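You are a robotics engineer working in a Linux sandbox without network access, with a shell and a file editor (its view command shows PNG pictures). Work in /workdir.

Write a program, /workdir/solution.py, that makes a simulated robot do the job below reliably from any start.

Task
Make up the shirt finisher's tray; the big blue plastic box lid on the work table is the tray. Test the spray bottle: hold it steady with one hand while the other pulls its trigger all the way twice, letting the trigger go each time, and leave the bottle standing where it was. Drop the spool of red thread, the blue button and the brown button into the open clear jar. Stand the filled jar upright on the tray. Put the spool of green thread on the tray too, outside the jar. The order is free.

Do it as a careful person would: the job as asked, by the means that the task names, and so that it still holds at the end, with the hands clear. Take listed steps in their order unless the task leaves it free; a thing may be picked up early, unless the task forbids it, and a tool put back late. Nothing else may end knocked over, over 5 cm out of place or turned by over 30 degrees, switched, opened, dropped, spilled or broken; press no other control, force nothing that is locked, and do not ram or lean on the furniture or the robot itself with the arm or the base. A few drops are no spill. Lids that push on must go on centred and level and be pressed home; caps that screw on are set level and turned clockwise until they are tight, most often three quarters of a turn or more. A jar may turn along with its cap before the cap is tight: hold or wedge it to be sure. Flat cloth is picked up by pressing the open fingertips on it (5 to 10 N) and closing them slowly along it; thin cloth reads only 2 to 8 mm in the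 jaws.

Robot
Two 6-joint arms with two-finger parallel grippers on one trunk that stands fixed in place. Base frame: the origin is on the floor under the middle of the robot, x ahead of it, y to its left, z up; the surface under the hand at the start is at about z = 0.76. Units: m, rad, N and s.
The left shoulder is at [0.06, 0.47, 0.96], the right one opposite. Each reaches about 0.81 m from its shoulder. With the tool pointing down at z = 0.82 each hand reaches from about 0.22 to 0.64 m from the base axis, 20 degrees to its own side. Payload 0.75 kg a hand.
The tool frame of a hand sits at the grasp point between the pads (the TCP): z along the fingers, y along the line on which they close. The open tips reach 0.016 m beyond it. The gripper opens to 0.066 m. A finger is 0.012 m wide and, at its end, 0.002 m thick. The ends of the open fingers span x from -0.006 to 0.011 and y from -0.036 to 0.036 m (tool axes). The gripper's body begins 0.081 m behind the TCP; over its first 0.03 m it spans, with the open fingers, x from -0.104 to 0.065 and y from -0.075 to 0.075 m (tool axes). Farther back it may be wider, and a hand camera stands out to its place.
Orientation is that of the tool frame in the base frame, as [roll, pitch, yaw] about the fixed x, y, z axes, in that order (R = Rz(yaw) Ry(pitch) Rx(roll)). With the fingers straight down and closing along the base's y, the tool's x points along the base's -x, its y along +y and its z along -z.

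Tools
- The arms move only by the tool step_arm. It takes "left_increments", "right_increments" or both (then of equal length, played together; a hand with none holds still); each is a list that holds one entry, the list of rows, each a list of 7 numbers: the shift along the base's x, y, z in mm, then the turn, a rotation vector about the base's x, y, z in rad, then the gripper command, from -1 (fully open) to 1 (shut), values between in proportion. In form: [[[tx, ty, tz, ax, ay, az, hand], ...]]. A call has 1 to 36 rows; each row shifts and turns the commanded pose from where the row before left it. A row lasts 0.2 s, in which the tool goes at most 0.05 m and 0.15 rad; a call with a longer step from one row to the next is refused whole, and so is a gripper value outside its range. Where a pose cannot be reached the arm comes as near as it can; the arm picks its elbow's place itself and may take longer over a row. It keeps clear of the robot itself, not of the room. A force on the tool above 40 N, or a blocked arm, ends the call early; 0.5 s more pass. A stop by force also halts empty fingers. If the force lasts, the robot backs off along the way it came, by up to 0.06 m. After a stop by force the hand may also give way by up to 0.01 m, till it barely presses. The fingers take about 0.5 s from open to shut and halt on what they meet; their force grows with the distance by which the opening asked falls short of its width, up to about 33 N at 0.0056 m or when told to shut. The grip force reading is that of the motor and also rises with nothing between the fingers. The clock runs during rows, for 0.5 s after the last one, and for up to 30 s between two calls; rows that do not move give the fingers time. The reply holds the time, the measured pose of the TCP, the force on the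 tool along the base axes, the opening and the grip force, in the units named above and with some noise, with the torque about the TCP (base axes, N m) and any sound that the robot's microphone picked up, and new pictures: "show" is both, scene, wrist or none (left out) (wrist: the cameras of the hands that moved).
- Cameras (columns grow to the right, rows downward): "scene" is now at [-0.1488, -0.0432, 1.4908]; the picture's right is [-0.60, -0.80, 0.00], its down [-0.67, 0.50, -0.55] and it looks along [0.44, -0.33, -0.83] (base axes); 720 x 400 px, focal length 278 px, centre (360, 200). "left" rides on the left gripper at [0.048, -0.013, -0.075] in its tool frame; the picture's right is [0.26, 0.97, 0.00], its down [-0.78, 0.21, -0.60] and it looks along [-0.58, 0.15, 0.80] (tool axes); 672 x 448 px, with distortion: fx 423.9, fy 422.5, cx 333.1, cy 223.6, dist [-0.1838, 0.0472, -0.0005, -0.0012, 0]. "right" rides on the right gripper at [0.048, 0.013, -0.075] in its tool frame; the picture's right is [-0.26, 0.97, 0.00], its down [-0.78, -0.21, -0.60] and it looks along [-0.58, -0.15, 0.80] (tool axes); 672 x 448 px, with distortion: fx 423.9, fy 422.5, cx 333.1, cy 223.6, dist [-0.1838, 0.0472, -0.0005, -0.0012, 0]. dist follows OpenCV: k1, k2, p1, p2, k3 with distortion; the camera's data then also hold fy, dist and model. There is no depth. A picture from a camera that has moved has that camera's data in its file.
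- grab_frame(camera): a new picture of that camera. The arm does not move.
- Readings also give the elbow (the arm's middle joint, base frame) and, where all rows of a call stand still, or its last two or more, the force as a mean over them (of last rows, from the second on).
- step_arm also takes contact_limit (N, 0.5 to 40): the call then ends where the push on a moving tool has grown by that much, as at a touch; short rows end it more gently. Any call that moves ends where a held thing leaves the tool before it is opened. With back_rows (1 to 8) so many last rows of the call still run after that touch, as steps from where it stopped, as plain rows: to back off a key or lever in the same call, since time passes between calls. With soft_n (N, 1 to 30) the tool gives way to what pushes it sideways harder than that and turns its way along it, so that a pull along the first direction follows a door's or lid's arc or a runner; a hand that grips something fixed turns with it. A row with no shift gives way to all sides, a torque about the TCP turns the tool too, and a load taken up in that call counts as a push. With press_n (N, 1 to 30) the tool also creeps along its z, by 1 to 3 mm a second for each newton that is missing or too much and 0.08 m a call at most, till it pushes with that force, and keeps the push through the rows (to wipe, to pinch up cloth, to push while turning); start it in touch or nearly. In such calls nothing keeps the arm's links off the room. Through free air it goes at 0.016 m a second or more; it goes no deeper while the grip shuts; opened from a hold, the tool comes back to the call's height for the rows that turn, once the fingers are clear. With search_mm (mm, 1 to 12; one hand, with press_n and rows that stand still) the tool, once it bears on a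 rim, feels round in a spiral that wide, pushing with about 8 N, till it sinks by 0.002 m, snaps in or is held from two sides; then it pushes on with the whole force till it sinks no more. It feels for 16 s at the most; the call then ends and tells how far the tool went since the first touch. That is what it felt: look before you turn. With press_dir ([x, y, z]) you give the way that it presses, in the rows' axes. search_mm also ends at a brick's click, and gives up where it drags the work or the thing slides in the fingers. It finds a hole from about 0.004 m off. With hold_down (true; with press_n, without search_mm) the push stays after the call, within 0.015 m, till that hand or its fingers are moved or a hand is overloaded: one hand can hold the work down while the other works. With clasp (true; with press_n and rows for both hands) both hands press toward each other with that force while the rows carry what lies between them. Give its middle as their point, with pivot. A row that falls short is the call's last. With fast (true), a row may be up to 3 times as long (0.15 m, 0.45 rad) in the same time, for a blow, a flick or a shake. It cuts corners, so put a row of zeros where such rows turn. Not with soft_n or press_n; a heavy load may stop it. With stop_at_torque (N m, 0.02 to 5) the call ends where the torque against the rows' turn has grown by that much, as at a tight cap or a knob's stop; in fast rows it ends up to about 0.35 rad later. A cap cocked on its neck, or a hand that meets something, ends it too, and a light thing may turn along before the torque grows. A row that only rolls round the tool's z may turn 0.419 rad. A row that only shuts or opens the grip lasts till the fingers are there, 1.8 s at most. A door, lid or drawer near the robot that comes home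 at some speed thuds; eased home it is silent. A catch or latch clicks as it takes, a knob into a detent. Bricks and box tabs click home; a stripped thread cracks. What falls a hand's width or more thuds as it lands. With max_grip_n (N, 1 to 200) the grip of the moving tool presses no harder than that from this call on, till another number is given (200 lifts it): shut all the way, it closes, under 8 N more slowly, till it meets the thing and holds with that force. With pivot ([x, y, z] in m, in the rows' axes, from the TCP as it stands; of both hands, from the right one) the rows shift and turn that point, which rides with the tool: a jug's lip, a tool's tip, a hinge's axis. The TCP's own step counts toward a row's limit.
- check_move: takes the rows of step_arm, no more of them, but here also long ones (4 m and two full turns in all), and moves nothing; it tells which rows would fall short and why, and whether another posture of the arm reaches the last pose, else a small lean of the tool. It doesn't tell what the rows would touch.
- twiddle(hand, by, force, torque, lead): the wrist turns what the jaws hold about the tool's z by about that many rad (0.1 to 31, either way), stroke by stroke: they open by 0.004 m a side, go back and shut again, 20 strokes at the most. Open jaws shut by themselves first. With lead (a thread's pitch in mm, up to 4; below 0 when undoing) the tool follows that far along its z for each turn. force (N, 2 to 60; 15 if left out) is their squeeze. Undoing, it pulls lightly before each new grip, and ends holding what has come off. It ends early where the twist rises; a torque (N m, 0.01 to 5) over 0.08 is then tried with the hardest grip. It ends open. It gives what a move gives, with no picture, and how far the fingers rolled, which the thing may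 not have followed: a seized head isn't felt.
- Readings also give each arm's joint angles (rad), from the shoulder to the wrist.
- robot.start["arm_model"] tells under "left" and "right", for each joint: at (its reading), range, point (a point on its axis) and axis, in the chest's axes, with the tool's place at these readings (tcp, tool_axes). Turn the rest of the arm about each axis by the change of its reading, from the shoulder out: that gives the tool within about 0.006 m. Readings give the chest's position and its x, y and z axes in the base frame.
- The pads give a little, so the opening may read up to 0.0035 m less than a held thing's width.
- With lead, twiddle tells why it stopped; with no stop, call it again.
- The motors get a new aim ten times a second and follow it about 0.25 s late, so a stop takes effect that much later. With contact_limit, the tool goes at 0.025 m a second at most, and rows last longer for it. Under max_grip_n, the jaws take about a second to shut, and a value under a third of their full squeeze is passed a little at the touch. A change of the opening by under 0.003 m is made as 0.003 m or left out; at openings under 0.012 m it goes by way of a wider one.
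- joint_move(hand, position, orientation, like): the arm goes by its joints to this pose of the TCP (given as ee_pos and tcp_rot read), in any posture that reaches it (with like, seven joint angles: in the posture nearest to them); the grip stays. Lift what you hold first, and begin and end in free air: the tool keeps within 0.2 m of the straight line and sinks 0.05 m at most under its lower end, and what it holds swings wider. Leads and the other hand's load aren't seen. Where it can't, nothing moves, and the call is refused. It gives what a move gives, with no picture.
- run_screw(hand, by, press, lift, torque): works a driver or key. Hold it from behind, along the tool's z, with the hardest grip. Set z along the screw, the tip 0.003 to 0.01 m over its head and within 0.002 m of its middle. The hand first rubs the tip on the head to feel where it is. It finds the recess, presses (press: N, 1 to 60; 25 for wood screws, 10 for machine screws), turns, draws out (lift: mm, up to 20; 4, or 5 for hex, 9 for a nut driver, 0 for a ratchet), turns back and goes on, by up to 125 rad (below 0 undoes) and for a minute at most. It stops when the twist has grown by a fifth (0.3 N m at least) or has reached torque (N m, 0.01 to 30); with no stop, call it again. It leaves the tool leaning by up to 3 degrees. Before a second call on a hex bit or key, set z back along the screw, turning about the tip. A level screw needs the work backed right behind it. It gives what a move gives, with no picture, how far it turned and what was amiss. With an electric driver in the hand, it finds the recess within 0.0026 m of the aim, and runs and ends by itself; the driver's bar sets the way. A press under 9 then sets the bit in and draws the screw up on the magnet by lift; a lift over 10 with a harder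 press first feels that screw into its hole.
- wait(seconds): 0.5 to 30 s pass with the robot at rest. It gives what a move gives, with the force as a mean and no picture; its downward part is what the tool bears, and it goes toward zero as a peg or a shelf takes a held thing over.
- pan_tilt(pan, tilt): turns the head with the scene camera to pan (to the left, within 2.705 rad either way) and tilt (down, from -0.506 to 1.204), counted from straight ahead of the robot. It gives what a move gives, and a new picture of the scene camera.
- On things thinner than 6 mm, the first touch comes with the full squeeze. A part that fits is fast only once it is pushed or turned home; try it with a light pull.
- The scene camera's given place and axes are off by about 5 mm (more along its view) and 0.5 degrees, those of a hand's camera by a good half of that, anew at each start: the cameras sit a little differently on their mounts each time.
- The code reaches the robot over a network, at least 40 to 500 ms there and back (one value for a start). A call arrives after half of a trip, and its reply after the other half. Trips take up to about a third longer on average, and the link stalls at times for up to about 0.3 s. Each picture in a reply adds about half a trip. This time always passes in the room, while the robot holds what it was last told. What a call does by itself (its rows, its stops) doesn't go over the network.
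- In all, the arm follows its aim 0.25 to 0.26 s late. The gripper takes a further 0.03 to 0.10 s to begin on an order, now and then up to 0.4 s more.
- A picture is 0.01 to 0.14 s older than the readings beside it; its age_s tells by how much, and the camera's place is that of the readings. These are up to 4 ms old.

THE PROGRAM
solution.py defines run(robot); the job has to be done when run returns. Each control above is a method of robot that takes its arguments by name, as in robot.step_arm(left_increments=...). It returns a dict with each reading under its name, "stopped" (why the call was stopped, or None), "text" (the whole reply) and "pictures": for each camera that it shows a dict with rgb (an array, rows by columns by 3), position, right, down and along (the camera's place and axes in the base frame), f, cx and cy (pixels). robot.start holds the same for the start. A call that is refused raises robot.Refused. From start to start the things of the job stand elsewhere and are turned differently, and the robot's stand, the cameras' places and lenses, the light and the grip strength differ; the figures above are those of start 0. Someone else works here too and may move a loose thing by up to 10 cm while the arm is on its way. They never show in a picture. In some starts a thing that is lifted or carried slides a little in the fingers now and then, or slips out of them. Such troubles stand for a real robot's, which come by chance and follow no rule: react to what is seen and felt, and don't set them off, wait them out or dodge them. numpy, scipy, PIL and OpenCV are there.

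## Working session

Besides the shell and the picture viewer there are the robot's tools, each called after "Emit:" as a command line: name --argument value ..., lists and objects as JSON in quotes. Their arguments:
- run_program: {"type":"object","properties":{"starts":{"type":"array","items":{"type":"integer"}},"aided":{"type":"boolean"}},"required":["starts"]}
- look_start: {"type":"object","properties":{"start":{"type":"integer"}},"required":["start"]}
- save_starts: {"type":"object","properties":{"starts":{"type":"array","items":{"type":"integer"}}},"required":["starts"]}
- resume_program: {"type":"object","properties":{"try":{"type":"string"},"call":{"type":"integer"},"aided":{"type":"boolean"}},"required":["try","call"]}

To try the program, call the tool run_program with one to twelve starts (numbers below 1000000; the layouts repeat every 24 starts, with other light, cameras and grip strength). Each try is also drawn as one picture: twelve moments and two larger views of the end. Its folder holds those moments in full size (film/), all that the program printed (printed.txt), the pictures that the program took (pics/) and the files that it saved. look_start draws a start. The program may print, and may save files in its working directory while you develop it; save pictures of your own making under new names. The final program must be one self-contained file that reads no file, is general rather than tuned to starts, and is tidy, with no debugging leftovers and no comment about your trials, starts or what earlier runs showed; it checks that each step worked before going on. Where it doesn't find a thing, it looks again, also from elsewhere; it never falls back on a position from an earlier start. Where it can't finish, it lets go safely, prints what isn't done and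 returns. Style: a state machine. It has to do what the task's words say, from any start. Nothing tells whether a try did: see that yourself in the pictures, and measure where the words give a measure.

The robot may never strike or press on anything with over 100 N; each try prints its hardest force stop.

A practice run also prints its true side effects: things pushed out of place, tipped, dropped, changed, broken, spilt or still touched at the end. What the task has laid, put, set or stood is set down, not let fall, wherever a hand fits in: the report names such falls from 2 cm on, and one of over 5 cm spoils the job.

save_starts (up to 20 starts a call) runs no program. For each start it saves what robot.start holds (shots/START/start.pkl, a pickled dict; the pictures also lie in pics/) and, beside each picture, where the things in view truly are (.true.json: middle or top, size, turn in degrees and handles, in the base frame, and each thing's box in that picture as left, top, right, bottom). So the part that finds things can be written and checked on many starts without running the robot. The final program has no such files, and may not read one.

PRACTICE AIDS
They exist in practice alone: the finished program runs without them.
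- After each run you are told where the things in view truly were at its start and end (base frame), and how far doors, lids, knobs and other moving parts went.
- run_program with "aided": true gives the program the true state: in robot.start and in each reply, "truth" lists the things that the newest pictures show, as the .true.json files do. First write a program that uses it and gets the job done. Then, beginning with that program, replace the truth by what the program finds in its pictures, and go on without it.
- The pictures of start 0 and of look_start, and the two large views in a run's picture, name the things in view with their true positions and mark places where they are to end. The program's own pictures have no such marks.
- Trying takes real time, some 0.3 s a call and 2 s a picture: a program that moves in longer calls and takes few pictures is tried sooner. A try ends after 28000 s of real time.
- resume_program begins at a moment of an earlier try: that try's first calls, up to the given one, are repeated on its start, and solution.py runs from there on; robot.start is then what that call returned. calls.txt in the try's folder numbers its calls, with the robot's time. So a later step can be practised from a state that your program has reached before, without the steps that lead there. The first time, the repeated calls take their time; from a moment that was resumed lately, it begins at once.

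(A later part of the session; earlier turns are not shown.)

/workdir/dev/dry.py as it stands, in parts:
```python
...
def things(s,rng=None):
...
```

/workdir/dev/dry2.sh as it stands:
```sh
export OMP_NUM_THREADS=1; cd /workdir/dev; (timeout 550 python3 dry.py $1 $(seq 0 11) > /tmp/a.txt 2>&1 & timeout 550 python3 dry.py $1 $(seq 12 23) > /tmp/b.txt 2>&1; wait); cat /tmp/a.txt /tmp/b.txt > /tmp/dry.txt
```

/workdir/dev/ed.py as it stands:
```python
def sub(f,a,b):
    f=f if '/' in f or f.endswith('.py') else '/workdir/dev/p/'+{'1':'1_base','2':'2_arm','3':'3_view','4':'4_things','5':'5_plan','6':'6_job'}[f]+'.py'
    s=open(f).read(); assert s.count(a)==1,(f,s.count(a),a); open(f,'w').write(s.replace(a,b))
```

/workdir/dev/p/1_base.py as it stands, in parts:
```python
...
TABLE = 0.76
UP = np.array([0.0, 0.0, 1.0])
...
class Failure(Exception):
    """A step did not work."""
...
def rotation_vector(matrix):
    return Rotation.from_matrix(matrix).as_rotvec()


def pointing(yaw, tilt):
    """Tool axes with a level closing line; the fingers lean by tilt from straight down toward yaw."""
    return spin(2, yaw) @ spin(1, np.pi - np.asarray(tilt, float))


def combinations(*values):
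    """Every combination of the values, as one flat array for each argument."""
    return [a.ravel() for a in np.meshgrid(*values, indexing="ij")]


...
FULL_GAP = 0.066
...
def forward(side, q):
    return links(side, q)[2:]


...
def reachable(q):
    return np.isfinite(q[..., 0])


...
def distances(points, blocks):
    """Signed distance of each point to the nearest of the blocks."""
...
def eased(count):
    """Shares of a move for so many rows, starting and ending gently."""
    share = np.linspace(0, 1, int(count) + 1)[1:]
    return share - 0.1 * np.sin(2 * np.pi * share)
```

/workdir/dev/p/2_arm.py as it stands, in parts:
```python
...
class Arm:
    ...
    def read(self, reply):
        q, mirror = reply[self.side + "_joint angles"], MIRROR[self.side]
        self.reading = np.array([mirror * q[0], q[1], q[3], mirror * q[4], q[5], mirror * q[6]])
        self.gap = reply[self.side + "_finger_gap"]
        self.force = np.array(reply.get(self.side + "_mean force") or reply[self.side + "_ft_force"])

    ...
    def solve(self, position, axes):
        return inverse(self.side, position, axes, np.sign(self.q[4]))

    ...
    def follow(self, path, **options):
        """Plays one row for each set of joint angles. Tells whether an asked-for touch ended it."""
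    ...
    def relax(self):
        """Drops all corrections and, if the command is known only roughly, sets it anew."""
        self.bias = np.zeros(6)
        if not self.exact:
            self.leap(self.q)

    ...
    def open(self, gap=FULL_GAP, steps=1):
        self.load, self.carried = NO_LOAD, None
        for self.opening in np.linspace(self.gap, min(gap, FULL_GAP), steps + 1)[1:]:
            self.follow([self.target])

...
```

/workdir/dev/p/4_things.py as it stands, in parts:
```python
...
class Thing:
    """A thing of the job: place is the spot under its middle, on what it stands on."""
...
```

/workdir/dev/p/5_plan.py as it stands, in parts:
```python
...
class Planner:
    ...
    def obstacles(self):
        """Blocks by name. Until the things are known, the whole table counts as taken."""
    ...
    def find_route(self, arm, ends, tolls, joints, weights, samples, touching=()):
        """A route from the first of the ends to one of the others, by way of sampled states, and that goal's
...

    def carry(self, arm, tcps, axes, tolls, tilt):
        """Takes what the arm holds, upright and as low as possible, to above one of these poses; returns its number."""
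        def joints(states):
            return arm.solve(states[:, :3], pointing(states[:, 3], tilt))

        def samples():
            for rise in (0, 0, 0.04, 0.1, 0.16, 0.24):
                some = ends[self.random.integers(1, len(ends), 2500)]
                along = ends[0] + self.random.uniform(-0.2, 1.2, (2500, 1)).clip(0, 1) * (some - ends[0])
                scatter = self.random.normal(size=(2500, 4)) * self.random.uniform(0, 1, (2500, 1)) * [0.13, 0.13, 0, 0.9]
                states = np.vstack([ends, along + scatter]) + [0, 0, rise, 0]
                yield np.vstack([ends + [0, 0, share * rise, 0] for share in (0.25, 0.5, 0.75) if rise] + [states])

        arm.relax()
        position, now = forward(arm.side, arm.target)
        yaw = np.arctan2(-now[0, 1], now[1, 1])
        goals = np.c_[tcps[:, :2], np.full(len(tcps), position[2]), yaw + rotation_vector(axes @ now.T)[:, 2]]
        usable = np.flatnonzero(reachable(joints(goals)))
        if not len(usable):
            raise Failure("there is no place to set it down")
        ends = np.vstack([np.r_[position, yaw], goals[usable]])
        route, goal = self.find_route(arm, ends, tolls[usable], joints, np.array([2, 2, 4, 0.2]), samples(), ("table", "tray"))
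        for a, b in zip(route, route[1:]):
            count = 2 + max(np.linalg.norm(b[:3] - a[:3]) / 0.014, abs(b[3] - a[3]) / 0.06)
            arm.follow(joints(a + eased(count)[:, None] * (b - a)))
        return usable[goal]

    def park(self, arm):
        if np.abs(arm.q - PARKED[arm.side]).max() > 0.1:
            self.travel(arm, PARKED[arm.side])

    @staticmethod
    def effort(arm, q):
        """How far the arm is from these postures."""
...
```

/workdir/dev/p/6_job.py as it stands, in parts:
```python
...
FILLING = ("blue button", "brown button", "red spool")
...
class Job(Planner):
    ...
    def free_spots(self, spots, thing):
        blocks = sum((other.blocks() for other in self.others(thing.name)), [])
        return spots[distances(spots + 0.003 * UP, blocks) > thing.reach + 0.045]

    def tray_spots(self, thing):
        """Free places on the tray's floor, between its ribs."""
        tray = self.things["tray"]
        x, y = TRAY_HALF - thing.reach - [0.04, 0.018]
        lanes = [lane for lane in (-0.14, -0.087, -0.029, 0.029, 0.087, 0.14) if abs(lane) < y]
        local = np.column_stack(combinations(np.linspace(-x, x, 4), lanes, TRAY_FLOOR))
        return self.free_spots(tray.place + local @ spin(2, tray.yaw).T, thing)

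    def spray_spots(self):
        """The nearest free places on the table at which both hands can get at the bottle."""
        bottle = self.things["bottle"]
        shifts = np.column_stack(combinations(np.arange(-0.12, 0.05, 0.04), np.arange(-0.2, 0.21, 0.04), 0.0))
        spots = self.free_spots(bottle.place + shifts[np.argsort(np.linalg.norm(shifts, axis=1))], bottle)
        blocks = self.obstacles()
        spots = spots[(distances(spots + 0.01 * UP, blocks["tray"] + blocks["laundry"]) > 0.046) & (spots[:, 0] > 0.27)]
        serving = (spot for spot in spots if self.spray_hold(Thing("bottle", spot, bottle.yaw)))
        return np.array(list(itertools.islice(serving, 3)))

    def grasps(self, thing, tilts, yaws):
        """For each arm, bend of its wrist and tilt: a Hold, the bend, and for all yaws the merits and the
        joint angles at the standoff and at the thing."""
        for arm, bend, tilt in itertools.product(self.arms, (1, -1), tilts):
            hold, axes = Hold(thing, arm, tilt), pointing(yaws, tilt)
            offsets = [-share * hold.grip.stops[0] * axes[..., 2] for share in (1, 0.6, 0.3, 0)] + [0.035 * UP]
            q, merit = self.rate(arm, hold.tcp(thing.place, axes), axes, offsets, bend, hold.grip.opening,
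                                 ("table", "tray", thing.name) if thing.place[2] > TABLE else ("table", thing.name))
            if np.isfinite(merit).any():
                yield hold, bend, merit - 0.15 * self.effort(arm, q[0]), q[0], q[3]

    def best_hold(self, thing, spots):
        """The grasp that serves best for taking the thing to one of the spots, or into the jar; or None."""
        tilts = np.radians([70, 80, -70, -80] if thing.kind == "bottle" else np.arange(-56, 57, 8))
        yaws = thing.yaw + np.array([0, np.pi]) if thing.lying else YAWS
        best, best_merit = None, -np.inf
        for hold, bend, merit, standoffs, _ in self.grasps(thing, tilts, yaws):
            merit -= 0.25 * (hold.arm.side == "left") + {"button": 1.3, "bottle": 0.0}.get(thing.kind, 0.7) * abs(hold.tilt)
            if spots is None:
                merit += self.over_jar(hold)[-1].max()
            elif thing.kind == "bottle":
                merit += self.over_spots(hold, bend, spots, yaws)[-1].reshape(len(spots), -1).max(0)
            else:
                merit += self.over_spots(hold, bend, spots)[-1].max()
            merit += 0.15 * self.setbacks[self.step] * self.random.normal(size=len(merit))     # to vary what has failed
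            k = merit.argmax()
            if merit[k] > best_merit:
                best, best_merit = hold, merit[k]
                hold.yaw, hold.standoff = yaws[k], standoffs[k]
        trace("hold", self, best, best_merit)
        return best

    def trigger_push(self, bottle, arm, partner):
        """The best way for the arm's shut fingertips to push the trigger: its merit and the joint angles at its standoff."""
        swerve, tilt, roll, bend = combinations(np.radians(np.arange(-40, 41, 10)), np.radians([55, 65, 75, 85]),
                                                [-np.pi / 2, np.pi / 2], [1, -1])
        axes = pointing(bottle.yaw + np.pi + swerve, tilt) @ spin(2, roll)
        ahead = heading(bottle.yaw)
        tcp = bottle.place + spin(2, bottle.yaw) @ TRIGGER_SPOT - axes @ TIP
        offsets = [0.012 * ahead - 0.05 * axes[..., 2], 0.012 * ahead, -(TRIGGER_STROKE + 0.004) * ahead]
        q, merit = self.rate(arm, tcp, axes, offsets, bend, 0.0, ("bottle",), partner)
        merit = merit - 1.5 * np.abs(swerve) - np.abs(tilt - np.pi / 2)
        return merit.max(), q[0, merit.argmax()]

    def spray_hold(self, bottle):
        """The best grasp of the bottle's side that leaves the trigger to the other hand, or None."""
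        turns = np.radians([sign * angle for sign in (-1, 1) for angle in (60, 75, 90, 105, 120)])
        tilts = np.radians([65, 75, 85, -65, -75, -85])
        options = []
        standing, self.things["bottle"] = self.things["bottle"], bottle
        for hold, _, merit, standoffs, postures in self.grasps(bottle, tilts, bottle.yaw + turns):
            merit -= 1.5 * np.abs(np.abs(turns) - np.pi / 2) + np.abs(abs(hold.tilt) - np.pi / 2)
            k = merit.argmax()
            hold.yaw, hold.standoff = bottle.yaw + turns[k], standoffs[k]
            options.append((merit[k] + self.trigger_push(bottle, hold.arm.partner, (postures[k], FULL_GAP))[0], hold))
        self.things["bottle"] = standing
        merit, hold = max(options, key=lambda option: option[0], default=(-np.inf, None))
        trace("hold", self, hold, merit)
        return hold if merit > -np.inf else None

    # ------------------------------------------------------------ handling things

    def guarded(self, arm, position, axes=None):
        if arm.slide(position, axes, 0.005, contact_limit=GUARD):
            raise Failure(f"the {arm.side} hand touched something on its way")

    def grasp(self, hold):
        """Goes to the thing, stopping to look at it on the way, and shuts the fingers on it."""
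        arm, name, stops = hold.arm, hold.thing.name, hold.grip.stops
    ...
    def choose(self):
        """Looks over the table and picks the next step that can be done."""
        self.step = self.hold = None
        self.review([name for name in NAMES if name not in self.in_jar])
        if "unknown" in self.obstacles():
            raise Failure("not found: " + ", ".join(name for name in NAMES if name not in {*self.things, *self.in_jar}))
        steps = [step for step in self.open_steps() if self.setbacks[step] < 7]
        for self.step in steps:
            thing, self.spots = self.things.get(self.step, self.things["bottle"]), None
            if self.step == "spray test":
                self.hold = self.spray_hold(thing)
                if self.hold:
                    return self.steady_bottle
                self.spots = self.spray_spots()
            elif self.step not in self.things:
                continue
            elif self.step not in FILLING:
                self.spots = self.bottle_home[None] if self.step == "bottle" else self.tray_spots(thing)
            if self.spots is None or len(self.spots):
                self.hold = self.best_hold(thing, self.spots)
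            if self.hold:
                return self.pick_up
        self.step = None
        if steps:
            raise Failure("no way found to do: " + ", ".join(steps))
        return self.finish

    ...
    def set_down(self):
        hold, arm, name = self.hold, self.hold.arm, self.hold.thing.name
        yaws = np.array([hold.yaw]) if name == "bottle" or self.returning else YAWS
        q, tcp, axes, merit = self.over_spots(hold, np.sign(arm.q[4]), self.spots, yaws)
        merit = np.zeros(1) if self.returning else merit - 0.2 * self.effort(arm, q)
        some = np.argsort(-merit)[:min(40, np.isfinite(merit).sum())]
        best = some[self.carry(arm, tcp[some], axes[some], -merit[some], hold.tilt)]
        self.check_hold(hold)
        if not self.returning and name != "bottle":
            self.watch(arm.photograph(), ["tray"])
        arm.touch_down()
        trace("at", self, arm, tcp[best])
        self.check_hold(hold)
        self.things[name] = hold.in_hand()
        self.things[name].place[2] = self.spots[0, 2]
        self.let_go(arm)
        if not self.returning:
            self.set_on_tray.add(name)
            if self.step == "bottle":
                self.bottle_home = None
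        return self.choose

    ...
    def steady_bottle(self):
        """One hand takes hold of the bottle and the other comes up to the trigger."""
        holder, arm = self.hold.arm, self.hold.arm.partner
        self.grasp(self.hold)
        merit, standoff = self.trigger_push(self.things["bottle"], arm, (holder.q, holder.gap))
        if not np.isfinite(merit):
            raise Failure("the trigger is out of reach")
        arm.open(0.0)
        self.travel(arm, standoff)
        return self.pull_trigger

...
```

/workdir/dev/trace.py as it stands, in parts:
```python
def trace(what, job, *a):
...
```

```bash
cd /workdir/dev && python3 - <<'EOF'
from ed import sub
s=open('p/5_plan.py').read(); a=s.index('    def carry'); b=s.index('    def park')
s=s[:a]+'''    def carry(self, arm, tcps, axes, tolls, tilt):
        """Takes what the arm holds, as low as possible, to above one of these poses, and returns its number.
        Only a spool may lean on the way."""
        def joints(states):
            return arm.solve(states[:, :3], pointing(states[:, 3], states[:, 4]))

        def samples():
            for rise, lean in ((0, 0), (0, 0.7), (0.04, 0.7), (0.1, 0.7), (0.16, 0.7), (0.24, 0.7)):
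                spread = [0.13, 0.13, 0, 0.9, lean * (arm.carried.kind == "spool")]
                some = ends[self.random.integers(1, len(ends), 2500)]
                along = ends[0] + self.random.uniform(-0.2, 1.2, (2500, 1)).clip(0, 1) * (some - ends[0])
                scatter = self.random.normal(size=(2500, 5)) * self.random.uniform(0, 1, (2500, 1)) * spread
                up = np.array([0, 0, rise, 0, 0])
                yield np.vstack([ends + share * up for share in (0.3, 0.6, 1) if rise] + [along + scatter + up])

        arm.relax()
        position, now = forward(arm.side, arm.target)
        start = np.r_[position, np.arctan2(-now[0, 1], now[1, 1]), tilt]
        goals = np.tile(start, (len(tcps), 1))
        goals[:, :2] = tcps[:, :2]
        goals[:, 3] += rotation_vector(axes @ now.T)[:, 2]
        usable = np.flatnonzero(reachable(joints(goals)))
        if not len(usable):
            raise Failure("there is no place to set it down")
        ends = np.vstack([start, goals[usable]])
        route, goal = self.find_route(arm, ends, tolls[usable], joints, np.array([2, 2, 4, 0.2, 0.4]), samples(),
                                      ("table",) if arm.carried.kind == "bottle" else ("table", "tray"))
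        for a, b in zip(route, route[1:]):
            count = 2 + max(np.linalg.norm(b[:3] - a[:3]) / 0.014, np.linalg.norm(b[3:] - a[3:]) / 0.06)
            arm.follow(joints(a + eased(count)[:, None] * (b - a)))
        return usable[goal]

'''+s[b:]; open('p/5_plan.py','w').write(s)
s=open('p/6_job.py').read(); a=s.index('    def spray_spots'); b=s.index('    def grasps')
s=s[:a]+s[b:]
a=s.index('    def spray_hold'); b=s.index('    # ------------------------------------------------------------ handling')
s=s[:a]+'''    def spray_hold(self):
        """The best grasp of the bottle's side that leaves the trigger to the other hand, or None."""
        bottle = self.things["bottle"]
        turns = np.radians([sign * angle for sign in (-1, 1) for angle in (60, 75, 90, 105, 120)])
        tilts = np.radians([65, 75, 85, -65, -75, -85])
        options = []
        for hold, _, merit, standoffs, postures in self.grasps(bottle, tilts, bottle.yaw + turns):
            merit -= 1.5 * np.abs(np.abs(turns) - np.pi / 2) + np.abs(abs(hold.tilt) - np.pi / 2)
            k = merit.argmax()
            hold.yaw, hold.standoff = bottle.yaw + turns[k], standoffs[k]
            options.append((merit[k] + self.trigger_push(hold.arm.partner, (postures[k], FULL_GAP))[0], hold))
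        merit, hold = max(options, key=lambda option: option[0], default=(-np.inf, None))
        trace("hold", self, hold, merit)
        return hold if merit > -np.inf else None

    def plan(self, step):
        """The grasp for a step, or None, and the spots on which the thing may then be set down."""
        if step == "spray test":
            return self.spray_hold(), None
        if step not in self.things:
            return None, None
        thing = self.things[step]
        spots = None if step in FILLING else self.bottle_home[None] if step == "bottle" else self.tray_spots(thing)
        return self.best_hold(thing, spots), spots

    def plan_room(self, step):
        """The same for moving the bottle to the nearest places on the table at which the step can be done."""
        bottle, blocks, serving = self.things["bottle"], self.obstacles(), []
        shifts = np.column_stack(combinations(np.arange(-0.12, 0.09, 0.04), np.arange(-0.2, 0.21, 0.04), 0.0))
        spots = self.free_spots(bottle.place + shifts[np.argsort(np.linalg.norm(shifts, axis=1))], bottle)
        spots = spots[(distances(spots + 0.01 * UP, blocks["tray"] + blocks["laundry"]) > 0.048) & (spots[:, 0] > 0.27)]
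        for spot in spots:
            self.things["bottle"] = Thing("bottle", spot, bottle.yaw)
            if len(serving) < 4 and self.plan(step)[0]:
                serving.append(spot)
        self.things["bottle"] = bottle
        return self.best_hold(bottle, np.array(serving)), np.array(serving)

'''+s[b:]
a=s.index('        for self.step in steps:\n'); b=s.index('        self.step = None\n        if steps')
s=s[:a]+'''        for self.step in steps:
            self.hold, self.spots = self.plan(self.step)
            if self.hold:
                return self.steady_bottle if self.step == "spray test" else self.pick_up
        for self.step in steps:
            self.setbacks[self.step] += 1
            self.hold, self.spots = self.plan_room(self.step)
            if self.hold:
                return self.pick_up
'''+s[b:]
open('p/6_job.py','w').write(s)
sub('6','''    def trigger_push(self, bottle, arm, partner):
        """The best way for the arm's shut fingertips to push the trigger: its merit and the joint angles at its standoff."""
''','''    def trigger_push(self, arm, partner):
        """The best way for the arm's shut fingertips to push the trigger: its merit and the joint angles at its standoff."""
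        bottle = self.things["bottle"]
''')
sub('6','self.trigger_push(self.things["bottle"], arm, (holder.q','self.trigger_push(arm, (holder.q')
sub('6','''        tilts = np.radians([70, 80, -70, -80] if''','''        if spots is not None and not len(spots):
            return None
        tilts = np.radians([70, 80, -70, -80] if''')
sub('6','''        if not self.returning:
            self.set_on_tray.add(name)
            if self.step == "bottle":
                self.bottle_home = None
''','''        if self.spots[0, 2] > TABLE:
            self.set_on_tray.add(name)
        if name == "bottle" and np.linalg.norm(self.things[name].place - self.bottle_home) < 0.015:
            self.bottle_home = None
''')
EOF
for k in - 1 2 3 4 5; do sh dry2.sh $k; grep -E 'NONE|: |Not done|Trace|Error|LONG|\[[0-9]*, [0-9]{3}\]|\[[0-9]{3},' /tmp/dry.txt | sed 's/<The job is done.>/OK/; s/ *no free route for the//g' | cut -c1-300; wc -l < /tmp/dry.txt; done
```

```text
10 None  blu:r-45/-8 bro:r-60/-16 red:r165/-32 jar:r-75/8 gre:r-165/-16 <green spool: right arm> gre:r-165/-16 <green spool: right arm> gre:r-165/-24 <green spool: right arm> gre:r120/-8 bot:l--62/85 OK top [50, 50] [-0.07 -0.03] [-0.03 -0.14] t462 cpu13
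24
5 1 moved blue button [ 0.263 -0.258] blu:r60/0 bro:r-90/-16 red:r165/-8 jar:r45/8 gre:r165/-24 <green spool: right arm> gre:r-180/-32 <green spool: right arm> gre:r-180/-32 <green spool: right arm> gre:r0/40 bot:l--62/85 OK top [50, 50] [-0.07 -0.03] [ 0.08 -0.09] t497 cpu13
10 1 moved brown button [ 0.373 -0.341] blu:r135/8 bro:r-15/-8 red:r165/-32 jar:r165/8 gre:r-165/-16 <green spool: right arm> gre:r135/-16 bot:l--62/85 OK top [50, 210] [-0.06 -0.03] [-0.08 -0.14] t378 cpu9
24
5 2 moved blue button [ 0.292 -0.283] blu:r165/0 bro:r-90/-16 red:r165/-8 jar:r45/8 gre:r165/-24 <green spool: right arm> gre:r165/-24 bot:l--62/85 OK top [50, 290] [-0.06 -0.03] [-0.08 -0.14] t398 cpu11
8 2 moved bottle [ 0.336 -0.029] NONE bro:r-15/-8 NONE red:r-180/-16 blu:r-75/-32 jar:r165/24 NONE bot:l--60/75 NONE gre:r-165/-8 gre:r60/0 gre:r30/8 bot:r-75/-70 gre:r-165/-8 bot:l--45/80 OK top [50, 50] [-0.07  0.08] [-0.08 -0.09] t444 cpu4
24
5 3 moved brown button [ 0.378 -0.38 ] blu:r-30/32 bro:r120/0 red:r135/-16 jar:r45/8 gre:r165/-24 bot:l--62/85 OK top [50, 288] [-0.07 -0.03] [-0.08 -0.14] t370 cpu6
12 3 moved green spool [0.4   0.073] blu:r-60/-16 bro:r-45/0 red:r-60/-32 jar:r-90/16 gre:r-165/-32 <green spool: right arm> gre:r-165/-40 <green spool: right arm> gre:r15/32 bot:l--62/85 OK top [50, 50] [-0.06 -0.03] [ 0.03 -0.09] t401 cpu9
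24
0 4 moved red spool [ 0.251 -0.133] blu:r-60/24 bro:r-75/-16 red:r45/0 jar:r135/8 gre:r-165/-16 <green spool: right arm> gre:r15/24 bot:l--62/85 OK top [50, 50] [-0.06 -0.03] [ 0.03 -0.09] t385 cpu6
5 4 moved blue button [ 0.296 -0.262] blu:r90/32 bro:r-90/-16 red:r165/-8 jar:r45/8 gre:r165/-24 <green spool: right arm> gre:r165/-24 bot:l--62/85 OK top [50, 290] [-0.07 -0.03] [-0.08 -0.14] t406 cpu11
24
10 5 moved blue button [ 0.274 -0.285] blu:r-90/-32 bro:r-60/-16 red:r165/-32 jar:r165/8 gre:r-165/-16 <green spool: right arm> gre:r-165/-16 <green spool: right arm> gre:r165/0 bot:l--62/85 OK top [50, 50] [-0.06 -0.03] [-0.03 -0.14] t443 cpu11
24
```

```bash
cd /workdir && ls dev dev/p && wc -l dev/p/* && cat dev/build.sh && cat dev/p/1_base.py
```

```text
dev:
005_start0_true.pkl
005_start1_true.pkl
ba.py
ba2.py
ba3.py
build.sh
dry.py
dry2.sh
e1.py
e2.py
e3.py
ed.py
f_left.png
f_right.png
fake.py
fit1.py
geo.py
harness.py
lib.py
m.png
m2.png
mont.py
only_spray.py
p
pv.py
rect.py
rl.py
scenes0.png
scenes1.png
scenes2.png
scenes3.png
summ.py
t1.py
t10.py
t11.py
t12.py
t13.py
t14.py
t15.py
t16.py
t17.py
t18.py
t19.py
t2.py
t3.py
t4.py
t5.py
t6.py
t7.py
t8.py
t9.py
trace.py
x1.py
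xlib.py
z.png
z2.png

dev/p:
1_base.py
2_arm.py
3_view.py
4_things.py
5_plan.py
6_job.py
  196 dev/p/1_base.py
  188 dev/p/2_arm.py
  175 dev/p/3_view.py
  292 dev/p/4_things.py
  202 dev/p/5_plan.py
  539 dev/p/6_job.py
 1592 total
cd /workdir/dev; cat p/*.py trace.py harness.py $@ > ../solution.py; python3 -c "compile(open('../solution.py').read(),'s','exec')"
"""Makes up the shirt finisher's tray and tests the spray bottle.

The hands first photograph the table. These pictures calibrate both arms and show where the
things are. A state machine then does one part of the job after the other, looking again before
every grasp and checking every result. Units are m, rad and N, in the base frame.
"""
import collections
import contextlib
import copy
import itertools

import cv2
import numpy as np
from scipy.optimize import least_squares
from scipy.sparse.csgraph import dijkstra
from scipy.spatial.distance import cdist
from scipy.spatial.transform import Rotation

TABLE = 0.76
UP = np.array([0.0, 0.0, 1.0])
LEVEL = np.eye(3)[:2]


class Failure(Exception):
    """A step did not work."""


# ---------------------------------------------------------------- geometry

def unit(v):
    v = np.asarray(v, float)
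    return v / np.maximum(np.linalg.norm(v, axis=-1, keepdims=True), 1e-12)


def heading(angle):
    """Level unit vectors at these angles from the x axis."""
    return np.stack([np.cos(angle), np.sin(angle), np.zeros_like(angle)], -1)


def spin(axis, angle):
    """Rotation matrices about the x (0), y (1) or z (2) axis."""
    angle = np.asarray(angle, float)
    i, j = (axis + 1) % 3, (axis + 2) % 3
    m = np.zeros(angle.shape + (3, 3))
    m[..., axis, axis] = 1
    m[..., i, i] = m[..., j, j] = np.cos(angle)
    m[..., j, i] = np.sin(angle)
    m[..., i, j] = -np.sin(angle)
    return m


def rotation_vector(matrix):
    return Rotation.from_matrix(matrix).as_rotvec()


def pointing(yaw, tilt):
    """Tool axes with a level closing line; the fingers lean by tilt from straight down toward yaw."""
    return spin(2, yaw) @ spin(1, np.pi - np.asarray(tilt, float))


def combinations(*values):
    """Every combination of the values, as one flat array for each argument."""
    return [a.ravel() for a in np.meshgrid(*values, indexing="ij")]


# ---------------------------------------------------------------- the arms' shape

SHOULDER = {"left": np.array([0.06, 0.47, 0.96]), "right": np.array([0.06, -0.47, 0.96])}
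MIRROR = {"left": -1.0, "right": 1.0}
UPPER_ARM, FOREARM, HAND = np.array([0.05955, 0.0, 0.3]), 0.3, 0.2
JOINT_LOW = np.array([-2.9, -1.6, 0.6, -2.9, -1.7, -2.9])
JOINT_HIGH = np.array([2.9, 1.15, 2.85, 2.9, 2.05, 2.9])
STRAIGHT_WRIST = 0.3            # a wrist that is bent by less than this is nearly singular
FULL_GAP = 0.066
TIP = np.array([0.0036, 0.0, 0.0158])   # middle of the fingers' ends, in the tool frame
TIP_HALF_WIDTH = 0.0047
NO_LOAD = np.zeros((0, 3))

# Spheres (x, y, z, radius) that fill a finger, y counted from its pad, and the gripper's body.
FINGER = 1e-3 * np.array([
    [1, 1.5, 13.3, 2.5], [6.3, 1.5, 13.3, 2.5], [0, 3.5, 6, 4], [6.5, 3.5, 6, 4],
    [0, 5.5, -4, 5.5], [7, 5.5, -4, 5.5], [-1, 8, -16, 8], [8, 8, -16, 8],
    [-2, 11, -32, 11], [9, 11, -32, 11], [-2, 14, -52, 14], [16, 14, -52, 14],
    [-2, 15, -72, 15], [16, 15, -72, 15]])
BODY = 1e-3 * np.array(
    [[x, y, -98, 20] for x in (-10, 14) for y in (-58, -29, 0, 29, 58)]
    + [[-78, -10, -108, 30], [-78, 10, -108, 30], [-45, 0, -118, 27], [48, -13, -86, 22],
       [48, 13, -86, 22], [0, 0, -130, 42], [0, 0, -165, 38], [0, 0, -200, 42]])


def links(side, q):
    """Elbow, wrist, TCP and tool axes for joint angles q."""
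    axes = spin(2, q[..., 0]) @ spin(1, q[..., 1])
    elbow = SHOULDER[side] + axes @ UPPER_ARM
    axes = axes @ spin(1, q[..., 2])
    wrist = elbow + FOREARM * axes[..., 2]
    axes = axes @ spin(2, q[..., 3]) @ spin(1, q[..., 4]) @ spin(2, q[..., 5])
    return elbow, wrist, wrist + HAND * axes[..., 2], axes


def forward(side, q):
    return links(side, q)[2:]


def inverse(side, position, axes, bend):
    """Joint angles for tool poses, with the wrist bent to the side of bend; NaN if out of reach."""
    d = position - HAND * axes[..., 2] - SHOULDER[side]
    out = np.hypot(d[..., 0], d[..., 1])
    upper, crook = np.linalg.norm(UPPER_ARM), np.arctan2(UPPER_ARM[0], UPPER_ARM[2])
    cosine = (out ** 2 + d[..., 2] ** 2 - upper ** 2 - FOREARM ** 2) / (2 * upper * FOREARM)
    fold = np.arccos(np.clip(cosine, -1, 1))
    waist = np.arctan2(d[..., 1], d[..., 0])
    lift = np.arctan2(out, d[..., 2]) - np.arctan2(FOREARM * np.sin(fold), upper + FOREARM * cosine)
    m = np.swapaxes(spin(2, waist) @ spin(1, lift + fold), -1, -2) @ axes
    q = np.stack([waist, lift - crook, fold + crook,
                  np.arctan2(bend * m[..., 1, 2], bend * m[..., 0, 2]),
                  bend * np.arccos(np.clip(m[..., 2, 2], -1, 1)),
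                  np.arctan2(bend * m[..., 2, 1], -bend * m[..., 2, 0])], -1)
    good = ((q > JOINT_LOW) & (q < JOINT_HIGH)).all(-1) & (np.abs(q[..., 4]) > STRAIGHT_WRIST)
    return np.where(good[..., None], q, np.nan)


def reachable(q):
    return np.isfinite(q[..., 0])


def arm_spheres(side, q, gap, load=NO_LOAD):
    """Centres and radii of spheres that fill the arm: first its load, then the fingers, then the rest."""
    finger = FINGER + [0, gap / 2, 0, 0]
    hand = np.vstack([np.c_[load, np.zeros(len(load))], finger, finger * [1, -1, 1, 1], BODY])
    elbow, wrist, tcp, axes = links(side, q)
    centres = [tcp[..., None, :] + hand[:, :3] @ np.swapaxes(axes, -1, -2),
               wrist[..., None, :] + np.linspace(0.17, 1, 6)[:, None] * (elbow - wrist)[..., None, :]]
    return np.concatenate(centres, -2), np.r_[hand[:, 3], np.full(5, 0.042), 0.055]


# ---------------------------------------------------------------- obstacles and routes

def block(centre, z, half=(0.0, 0.0), corner=0.0, yaw=0.0, skin=0.0):
    """An upright block from z[0] to z[1], grown by corner sideways and by skin all round."""
    return [centre[0], centre[1], z[0], z[1], half[0], half[1], corner, yaw, skin]


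def distances(points, blocks):
    """Signed distance of each point to the nearest of the blocks."""
    x, y, low, high, half_x, half_y, corner, yaw, skin = np.array(blocks, np.float32).T
    points = points.astype(np.float32)
    dx, dy, z = points[..., :1] - x, points[..., 1:2] - y, points[..., 2:]
    a = np.abs(dx * np.cos(yaw) + dy * np.sin(yaw)) - half_x
    b = np.abs(dy * np.cos(yaw) - dx * np.sin(yaw)) - half_y

    def join(u, v):
        return np.sqrt(np.maximum(u, 0) ** 2 + np.maximum(v, 0) ** 2) + np.minimum(np.maximum(u, v), 0)

    return (join(join(a, b) - corner, np.maximum(low - z, z - high)) - skin).min(-1)


def shortest_route(nodes, tolls, weights, passable):
    """The numbers of the nodes on a short chain of passable legs, or None. It leads from the first node
    to one of the goals, which are the next nodes; tolls adds a cost to each goal."""
    cost = cdist(nodes * weights, nodes * weights) + 0.01
    cost[cost > np.sort(cost, axis=1)[:, min(16, len(nodes) - 1), None]] = 0
    known = {}

    def free(a, b):
        if (a, b) not in known:
            known[a, b] = passable(nodes[a], nodes[b])
        return known[a, b]

    for _ in range(150):
        length, before = dijkstra(cost, directed=False, indices=0, return_predecessors=True)
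        chain = [1 + np.argmin(length[1:1 + len(tolls)] + tolls)]
        if not np.isfinite(length[chain[0]]):
            return None
        while chain[0] != 0:
            chain.insert(0, before[chain[0]])
        blocked = [leg for leg in zip(chain, chain[1:]) if not free(*leg)]
        for a, b in blocked:
            cost[a, b] = cost[b, a] = 0
        if not blocked:
            route = [0]
            while route[-1] != chain[-1]:
                route.append(next(node for node in reversed(chain) if free(route[-1], node)))
            return route
    return None


def between(a, b, count):
    return a + np.linspace(0, 1, int(count) + 1)[:, None] * (b - a)


def eased(count):
    """Shares of a move for so many rows, starting and ending gently."""
    share = np.linspace(0, 1, int(count) + 1)[1:]
    return share - 0.1 * np.sin(2 * np.pi * share)
```

```bash
cd /workdir && cat dev/p/2_arm.py dev/p/3_view.py
```

```text
# ---------------------------------------------------------------- moving an arm

class Arm:
    """One arm. Joint angles are true ones: the readings plus the calibrated offsets."""

    def __init__(self, robot, side):
        self.robot, self.side, self.partner = robot, side, None
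        self.errors = np.zeros(12)          # joint offsets, then the camera's shift and turn on its mount
        self.opening = FULL_GAP             # as commanded
        self.load, self.carried = NO_LOAD, None
        self.drift = np.zeros(6)            # which way each joint last ran, from -1 to 1
        self.bias = np.zeros(6)
        self.read(robot.start)
        self.rejoin()
        first = View(robot.start["pictures"][side], self)
        self.stated_mount, self.frame = first.mount, first.filled

    def read(self, reply):
        q, mirror = reply[self.side + "_joint angles"], MIRROR[self.side]
        self.reading = np.array([mirror * q[0], q[1], q[3], mirror * q[4], q[5], mirror * q[6]])
        self.gap = reply[self.side + "_finger_gap"]
        self.force = np.array(reply.get(self.side + "_mean force") or reply[self.side + "_ft_force"])

    @property
    def q(self):
        return self.reading + self.errors[:6]

    @property
    def pose(self):
        return forward(self.side, self.q)

    @property
    def mount(self):
        return corrected(self.stated_mount, self.errors)

    def solve(self, position, axes):
        return inverse(self.side, position, axes, np.sign(self.q[4]))

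    def call(self, control, **arguments):
        try:
            reply = getattr(self.robot, control)(**arguments)
        except self.robot.Refused as refusal:
            raise Failure(f"a move of the {self.side} arm was refused: {refusal}") from None
        self.read(reply)
        self.partner.read(reply)
        return reply

    def lag(self, q):
        """How far the command has to lead the joints to make up for their load and friction."""
        elbow, wrist, tcp, _ = links(self.side, q)
        torque = (7.9 * elbow + 8.9 * wrist + 2.3 * tcp - 19.1 * SHOULDER[self.side]) @ heading(q[0])
        sag = np.array([0, -3.0 * torque, -7, 0, 0, 0])
        friction = np.array([3, 5 + 1.5 * abs(torque), 7.5, 3.5, 4.5, 3])
        return 1e-3 * (sag + friction * self.drift)

    def rejoin(self):
        """Takes up the command again where a stop or a press has left the arm."""
        self.target, self.bias, self.exact = self.q, np.zeros(6), False
        self.sent = self.command(self.q)

    def command(self, q):
        return forward(self.side, q - self.errors[:6] + self.lag(q) + self.bias)

    def row(self, q):
        self.drift = np.clip(self.drift + (q - self.target) / 0.002, -1, 1)
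        self.target = q
        position, axes = self.command(q)
        shift, turn = position - self.sent[0], rotation_vector(axes @ self.sent[1].T)
        self.sent = position, axes
        return [*map(float, 1000 * shift), *map(float, turn), float(1 - 2 * self.opening / FULL_GAP)]

    def follow(self, path, **options):
        """Plays one row for each set of joint angles. Tells whether an asked-for touch ended it."""
        for first in range(0, len(path), 36):
            before = self.sent
            rows = [self.row(q) for q in path[first:first + 36]]
            try:
                reply = self.call("step_arm", **{self.side + "_increments": [rows]}, **options)
            except Failure:
                self.sent, self.target = before, self.q
                raise
            if reply["stopped"] or "press_n" in options:
                self.rejoin()
            if reply["stopped"]:
                if "as much as was asked" in reply["stopped"]:
                    return True
                raise Failure(f"the {self.side} arm {reply['stopped']}")
        return False

    def leap(self, q):
        """Goes by the joints, which is the way through a straight wrist."""
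        position, axes = self.command(q)
        mirror = MIRROR[self.side]
        like = [mirror * q[0], q[1], 0, q[2], mirror * q[3], q[4], mirror * q[5]]
        reply = self.call("joint_move", hand=self.side, position=position.tolist(), like=list(map(float, like)),
                          orientation=Rotation.from_matrix(axes).as_euler("xyz").tolist())
        self.sent, self.target, self.exact = (position, axes), q, True
        if reply["stopped"]:
            self.rejoin()
            raise Failure(f"the {self.side} arm {reply['stopped']}")

    def relax(self):
        """Drops all corrections and, if the command is known only roughly, sets it anew."""
        self.bias = np.zeros(6)
        if not self.exact:
            self.leap(self.q)

    def swing(self, q):
        """Moves on a straight line in joint space."""
        start = self.target
        positions, axes = forward(self.side, between(start, q, 20))
        way = np.linalg.norm(np.diff(positions, axis=0), axis=1).max()
        turn = np.linalg.norm(rotation_vector(axes[1:] @ np.swapaxes(axes[:-1], 1, 2)), axis=1).max()
        pace = 0.75 if self.carried else 1.0
        count = 2 + 20 * max(way / 0.024, turn / 0.08, np.abs(q - start).max() / 20 / 0.1) / pace
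        path = start + eased(count)[:, None] * (q - start)
        straight = np.flatnonzero(np.abs(path[:, 4]) < 0.8 * STRAIGHT_WRIST)
        if len(straight):
            self.follow(path[:straight[0]])
            self.leap(path[min(straight[-1] + 1, len(path) - 1)])
            path = path[straight[-1] + 2:]
        self.follow(path)
        if np.abs(self.q - q).max() > 0.12:
            self.rejoin()
            raise Failure(f"the {self.side} arm did not get where it was sent")

    def slide(self, position, axes=None, step=0.008, **options):
        """Moves the tool on a straight line. Tells whether an asked-for touch ended the move."""
        start, start_axes = forward(self.side, self.target)
        turn = np.zeros(3) if axes is None else rotation_vector(axes @ start_axes.T)
        share = eased(1.5 + max(np.linalg.norm(position - start) / step, np.linalg.norm(turn) / 0.05))[:, None]
        path = self.solve(start + share * (position - start),
                          Rotation.from_rotvec(share * turn).as_matrix() @ start_axes)
        if not reachable(path).all() or np.abs(np.diff(np.vstack([self.target, path]), axis=0)).max() > 0.5:
            raise Failure(f"the {self.side} arm cannot move straight to {np.round(position, 3)}")
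        return self.follow(path, **options)

    def settle(self, tolerance=0.0015):
        """Corrects the command until the tool has come to its target."""
        goal = self.target
        for _ in range(5):
            if np.linalg.norm(self.pose[0] - forward(self.side, goal)[0]) < tolerance:
                return
            error = np.clip(goal - self.q, -0.03, 0.03)
            self.drift = np.clip(self.drift + np.sign(error) * np.maximum(np.abs(error) - 0.001, 0) / 0.004, -1, 1)
            self.bias = np.clip(self.bias + 0.7 * error, -0.05, 0.05)
            self.follow([goal, goal])

    def touch_down(self):
        """Lowers the tool until it, or what it holds, rests on something."""
        for _ in range(6):
            height = self.pose[0][2]
            self.follow([self.target] * 8, press_n=4, press_dir=[0, 0, -1])
            if height - self.pose[0][2] < 0.001:
                return
        raise Failure(f"the {self.side} hand found nothing to rest on")

    def open(self, gap=FULL_GAP, steps=1):
        self.load, self.carried = NO_LOAD, None
        for self.opening in np.linspace(self.gap, min(gap, FULL_GAP), steps + 1)[1:]:
            self.follow([self.target])

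    def shut(self, force):
        self.opening = 0.0
        self.follow([self.target] * 8, max_grip_n=force)

    def photograph(self):
        return View(self.robot.grab_frame(camera=self.side)["pictures"][self.side], self)



def move_together(arms, states):
    """Plays one row for each state, which holds the joint angles and the bias of each arm."""
    rows = {arm: [] for arm in arms}
    for state in states:
        for arm, (q, bias) in zip(arms, state):
            arm.bias = bias
            rows[arm].append(arm.row(q))
    try:
        stopped = arms[0].call("step_arm", **{arm.side + "_increments": [rows[arm]] for arm in arms})["stopped"]
    except Failure as failure:
        stopped = str(failure)
    if stopped:
        for arm in arms:
            arm.rejoin()
            arm.relax()
        raise Failure(stopped)

# ---------------------------------------------------------------- pictures and calibration

FOCAL, SIZE = 423.0, (780, 490)         # of the pictures, once they are rid of distortion
CENTRE = np.array(SIZE) / 2
FINGER_APEX = np.array([[0.0083, -0.0335, 0.0155], [0.0083, 0.0335, 0.0155]])
# Corners of the two convex parts of a finger, y counted from its pad.
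FINGER_OUTLINE = [1e-3 * np.array(corners) for corners in (
    [[9, -1, 17], [-2, -1, 17], [9, 3, 17], [-2, 3, 17], [21, -1, -45], [-16, -1, -45], [21, 27, -45], [-16, 27, -45],
     [-22, -1, -70], [-22, 27, -70]],
    [[20, -1, -36], [20, 27, -36], [28, -1, -45], [28, 27, -45], [32, -1, -60], [32, 27, -60],
     [-16, -1, -60], [-16, 27, -60]])]


class View:
    """A hand camera's picture, with the camera's calibrated place."""

    def __init__(self, picture, arm):
        self.arm, self.reading, self.gap, self.load = arm, arm.reading, arm.gap, arm.load
        tcp, axes = forward(arm.side, arm.reading)
        u, _, v = np.linalg.svd(np.column_stack([picture[key] for key in ("right", "down", "along")]))
        self.mount = (np.array(picture["position"]) - tcp) @ axes, axes.T @ u @ v
        lens = np.array([[picture["f"], 0, picture["cx"]], [0, picture.get("fy", picture["f"]), picture["cy"]], [0, 0, 1]])
        ideal = np.array([[FOCAL, 0, CENTRE[0]], [0, FOCAL, CENTRE[1]], [0, 0, 1]])
        maps = cv2.initUndistortRectifyMap(lens, np.array(picture.get("dist", [0] * 5), float), None, ideal,
                                           SIZE, cv2.CV_32FC1)
        raw = np.ascontiguousarray(picture["rgb"], np.uint8)
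        self.rgb = cv2.remap(raw, *maps, cv2.INTER_CUBIC, borderMode=cv2.BORDER_REPLICATE)
        self.filled = cv2.erode(cv2.remap(np.ones(raw.shape[:2], np.uint8), *maps, cv2.INTER_NEAREST), np.ones((5, 5)),
                                borderValue=0)
        self.other_arm = arm.partner and arm_spheres(arm.partner.side, arm.partner.q, arm.partner.gap)
        self.maps = {}
        self.renew()

    def camera(self, errors):
        """Place and axes of the camera, in the tool frame and in the base frame, for these errors."""
        place, turned = corrected(self.mount, errors)
        tcp, axes = forward(self.arm.side, self.reading + errors[:6])
        return (place, turned), (tcp + axes @ place, axes @ turned)

    def renew(self):
        """Applies the arm's calibration and marks the pixels that the robot itself leaves free."""
        in_tool, (self.position, self.axes) = self.camera(self.arm.errors)
        self.free = hand_window(self.filled, in_tool, self.gap, self.load)
        if self.other_arm:
            for centre, radius in zip((self.other_arm[0] - self.position) @ self.axes, self.other_arm[1]):
                if centre[2] > max(radius, 0.6 * np.hypot(*centre[:2])):
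                    pixel = CENTRE + FOCAL * centre[:2] / centre[2]
                    size = FOCAL * radius * np.linalg.norm(centre) / centre[2] ** 2
                    cv2.circle(self.free, pixel.astype(int).tolist(), int(size), 0, -1)

    def with_load(self):
        """The same view, with what the hand holds not masked out."""
        view = copy.copy(self)
        view.load = NO_LOAD
        view.renew()
        return view

    def project(self, points):
        return project(points, self.position, self.axes)


def corrected(mount, errors):
    return mount[0] + errors[6:9], Rotation.from_rotvec(errors[9:]).as_matrix() @ mount[1]


def hand_window(frame, mount, gap, load):
    """The frame without the pixels that the fingers and their load cover."""
    free = frame.copy()
    parts = [(part + [0, gap / 2, 0]) * [1, sign, 1] for part in FINGER_OUTLINE for sign in (-1, 1)]
    for part in filter(len, parts + [load]):
        cv2.fillConvexPoly(free, cv2.convexHull(project(part, *mount).astype(np.int32)), 0)
    return cv2.erode(free, np.ones((5, 5)))


def project(points, position, axes):
    local = (points - position) @ axes
    return CENTRE + FOCAL * local[..., :2] / np.maximum(local[..., 2:], 0.005)


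def rays(pixels):
    flat = (np.asarray(pixels, float) - CENTRE) / FOCAL
    return unit(np.concatenate([flat, np.ones_like(flat[..., :1])], -1))


def finger_apexes(views):
    """Pixels of the open fingers' outermost corners: they stay dark in all pictures of one hand."""
    bright = np.sort([view.rgb.max(2) for view in views], axis=0)[-2]
    expected = project(FINGER_APEX, *views[0].mount)
    dark = (cv2.GaussianBlur(bright, (0, 0), 1) < 0.5 * (40 + np.median(bright[:100]))).astype(np.uint8)
    dark = cv2.morphologyEx(dark, cv2.MORPH_OPEN, np.ones((3, 3)))
    pixels = np.argwhere(dark)[:, ::-1]
    found = []
    for apex, other in (expected, expected[::-1]):
        near = pixels[np.linalg.norm(pixels - apex, axis=1) < 70]
        if not len(near):
            return None
        found.append(near[np.argmax(near @ [0.5 * np.sign(other[0] - apex[0]), -1])])
    return np.array(found, float)


def match_features(views):
    """Pairs of rays to the same spot: the two views' numbers and the two directions."""
    sift = cv2.SIFT_create(1200, contrastThreshold=0.015, enable_precise_upscale=True)
    features = []
    for view in views:
        mask = cv2.erode(view.free, np.ones((9, 9)))
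        points, words = sift.detectAndCompute(cv2.cvtColor(view.rgb, cv2.COLOR_RGB2GRAY), mask)
        if len(points) > 10:
            features.append((rays([p.pt for p in points]), np.sqrt(words / words.sum(1, keepdims=True))))
        else:
            features.append(None)
    pairs = []
    for i, j in itertools.combinations(range(len(views)), 2):
        if features[i] is None or features[j] is None or np.linalg.norm(views[i].position - views[j].position) < 0.03:
            continue
        likeness = features[i][1] @ features[j][1].T
        best = likeness.argmax(1)
        second, first = np.sqrt(np.maximum(2 - 2 * np.partition(likeness, -2, axis=1)[:, -2:], 0)).T
        good = (first < 0.78 * second) & (likeness.argmax(0)[best] == np.arange(len(best)))
        pairs += [(i, j, *a, *b) for a, b in zip(features[i][0][good], features[j][0][best[good]])]
    pairs = np.reshape(pairs, (-1, 8))
    return pairs[:, 0].astype(int), pairs[:, 1].astype(int), pairs[:, 2:5], pairs[:, 5:]


def calibrate(arms, views, matches, marks=()):
    """Fits the joint offsets and camera mounts so that all pictures agree; returns how many matches do.

    marks holds, for spots of known height, that height and the (view, pixel) sightings.
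    """
    spread = np.tile([0.02, 0.007, 0.007, 0.03, 0.03, 0.03] + [0.004] * 3 + [0.004] * 3, (len(arms), 1))
    own = [[view for view in views if view.arm is arm and view.gap > FULL_GAP - 0.001] for arm in arms]
    apexes = [finger_apexes(some) if len(some) > 2 else None for some in own]
    first, second, first_rays, second_rays = matches

    def misses(x):
        errors = dict(zip(arms, x.reshape(spread.shape) * spread))
        cameras = {view: view.camera(errors[view.arm]) for view in views}
        positions, axes = (np.array([cameras[view][1][k] for view in views]) for k in (0, 1))
        a = np.einsum("nij,nj->ni", axes[first], first_rays)
        b = np.einsum("nij,nj->ni", axes[second], second_rays)
        baseline = unit(positions[second] - positions[first])
        across_a, across_b = np.cross(baseline, a), np.cross(baseline, b)
        epipolar = FOCAL * (across_a * b).sum(1) / np.sqrt((across_a ** 2 + across_b ** 2).sum(1) + 1e-9)
        rest = [np.zeros(0)]
        for some, apex in zip(own, apexes):
            if apex is not None:
                rest.append((project(FINGER_APEX, *cameras[some[0]][0]) - apex).ravel())
        for z, sightings in marks:
            spots = []
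            for view, pixel in sightings:
                position, turned = cameras[view][1]
                direction = turned @ rays(pixel)
                spots.append((position + direction * (z - position[2]) / direction[2])[:2])
            rest.append(2000 * (spots - np.mean(spots, axis=0)).ravel())
        return epipolar, np.concatenate(rest)

    x = (np.array([arm.errors for arm in arms]) / spread).ravel()
    for scale in (3, 1.5, 1) if marks else (30, 20, 12, 7, 4, 2.5, 1.5, 1, 1):
        epipolar, rest = misses(x)
        weights = 0.7 / scale / (1 + (epipolar / scale) ** 2)
        rest_weights = 1 / np.sqrt(1 + (rest / (2 * scale)) ** 2)

        def residuals(trial):
            epipolar, rest = misses(trial)
            return np.r_[weights * epipolar, rest_weights * rest, trial]

        x = least_squares(residuals, x, max_nfev=3).x
    for arm, errors in zip(arms, x.reshape(spread.shape) * spread):
        arm.target = arm.target + (errors - arm.errors)[:6]
        arm.errors = errors
    for view in views:
        view.renew()
    return int((np.abs(misses(x)[0]) < 1).sum())
```

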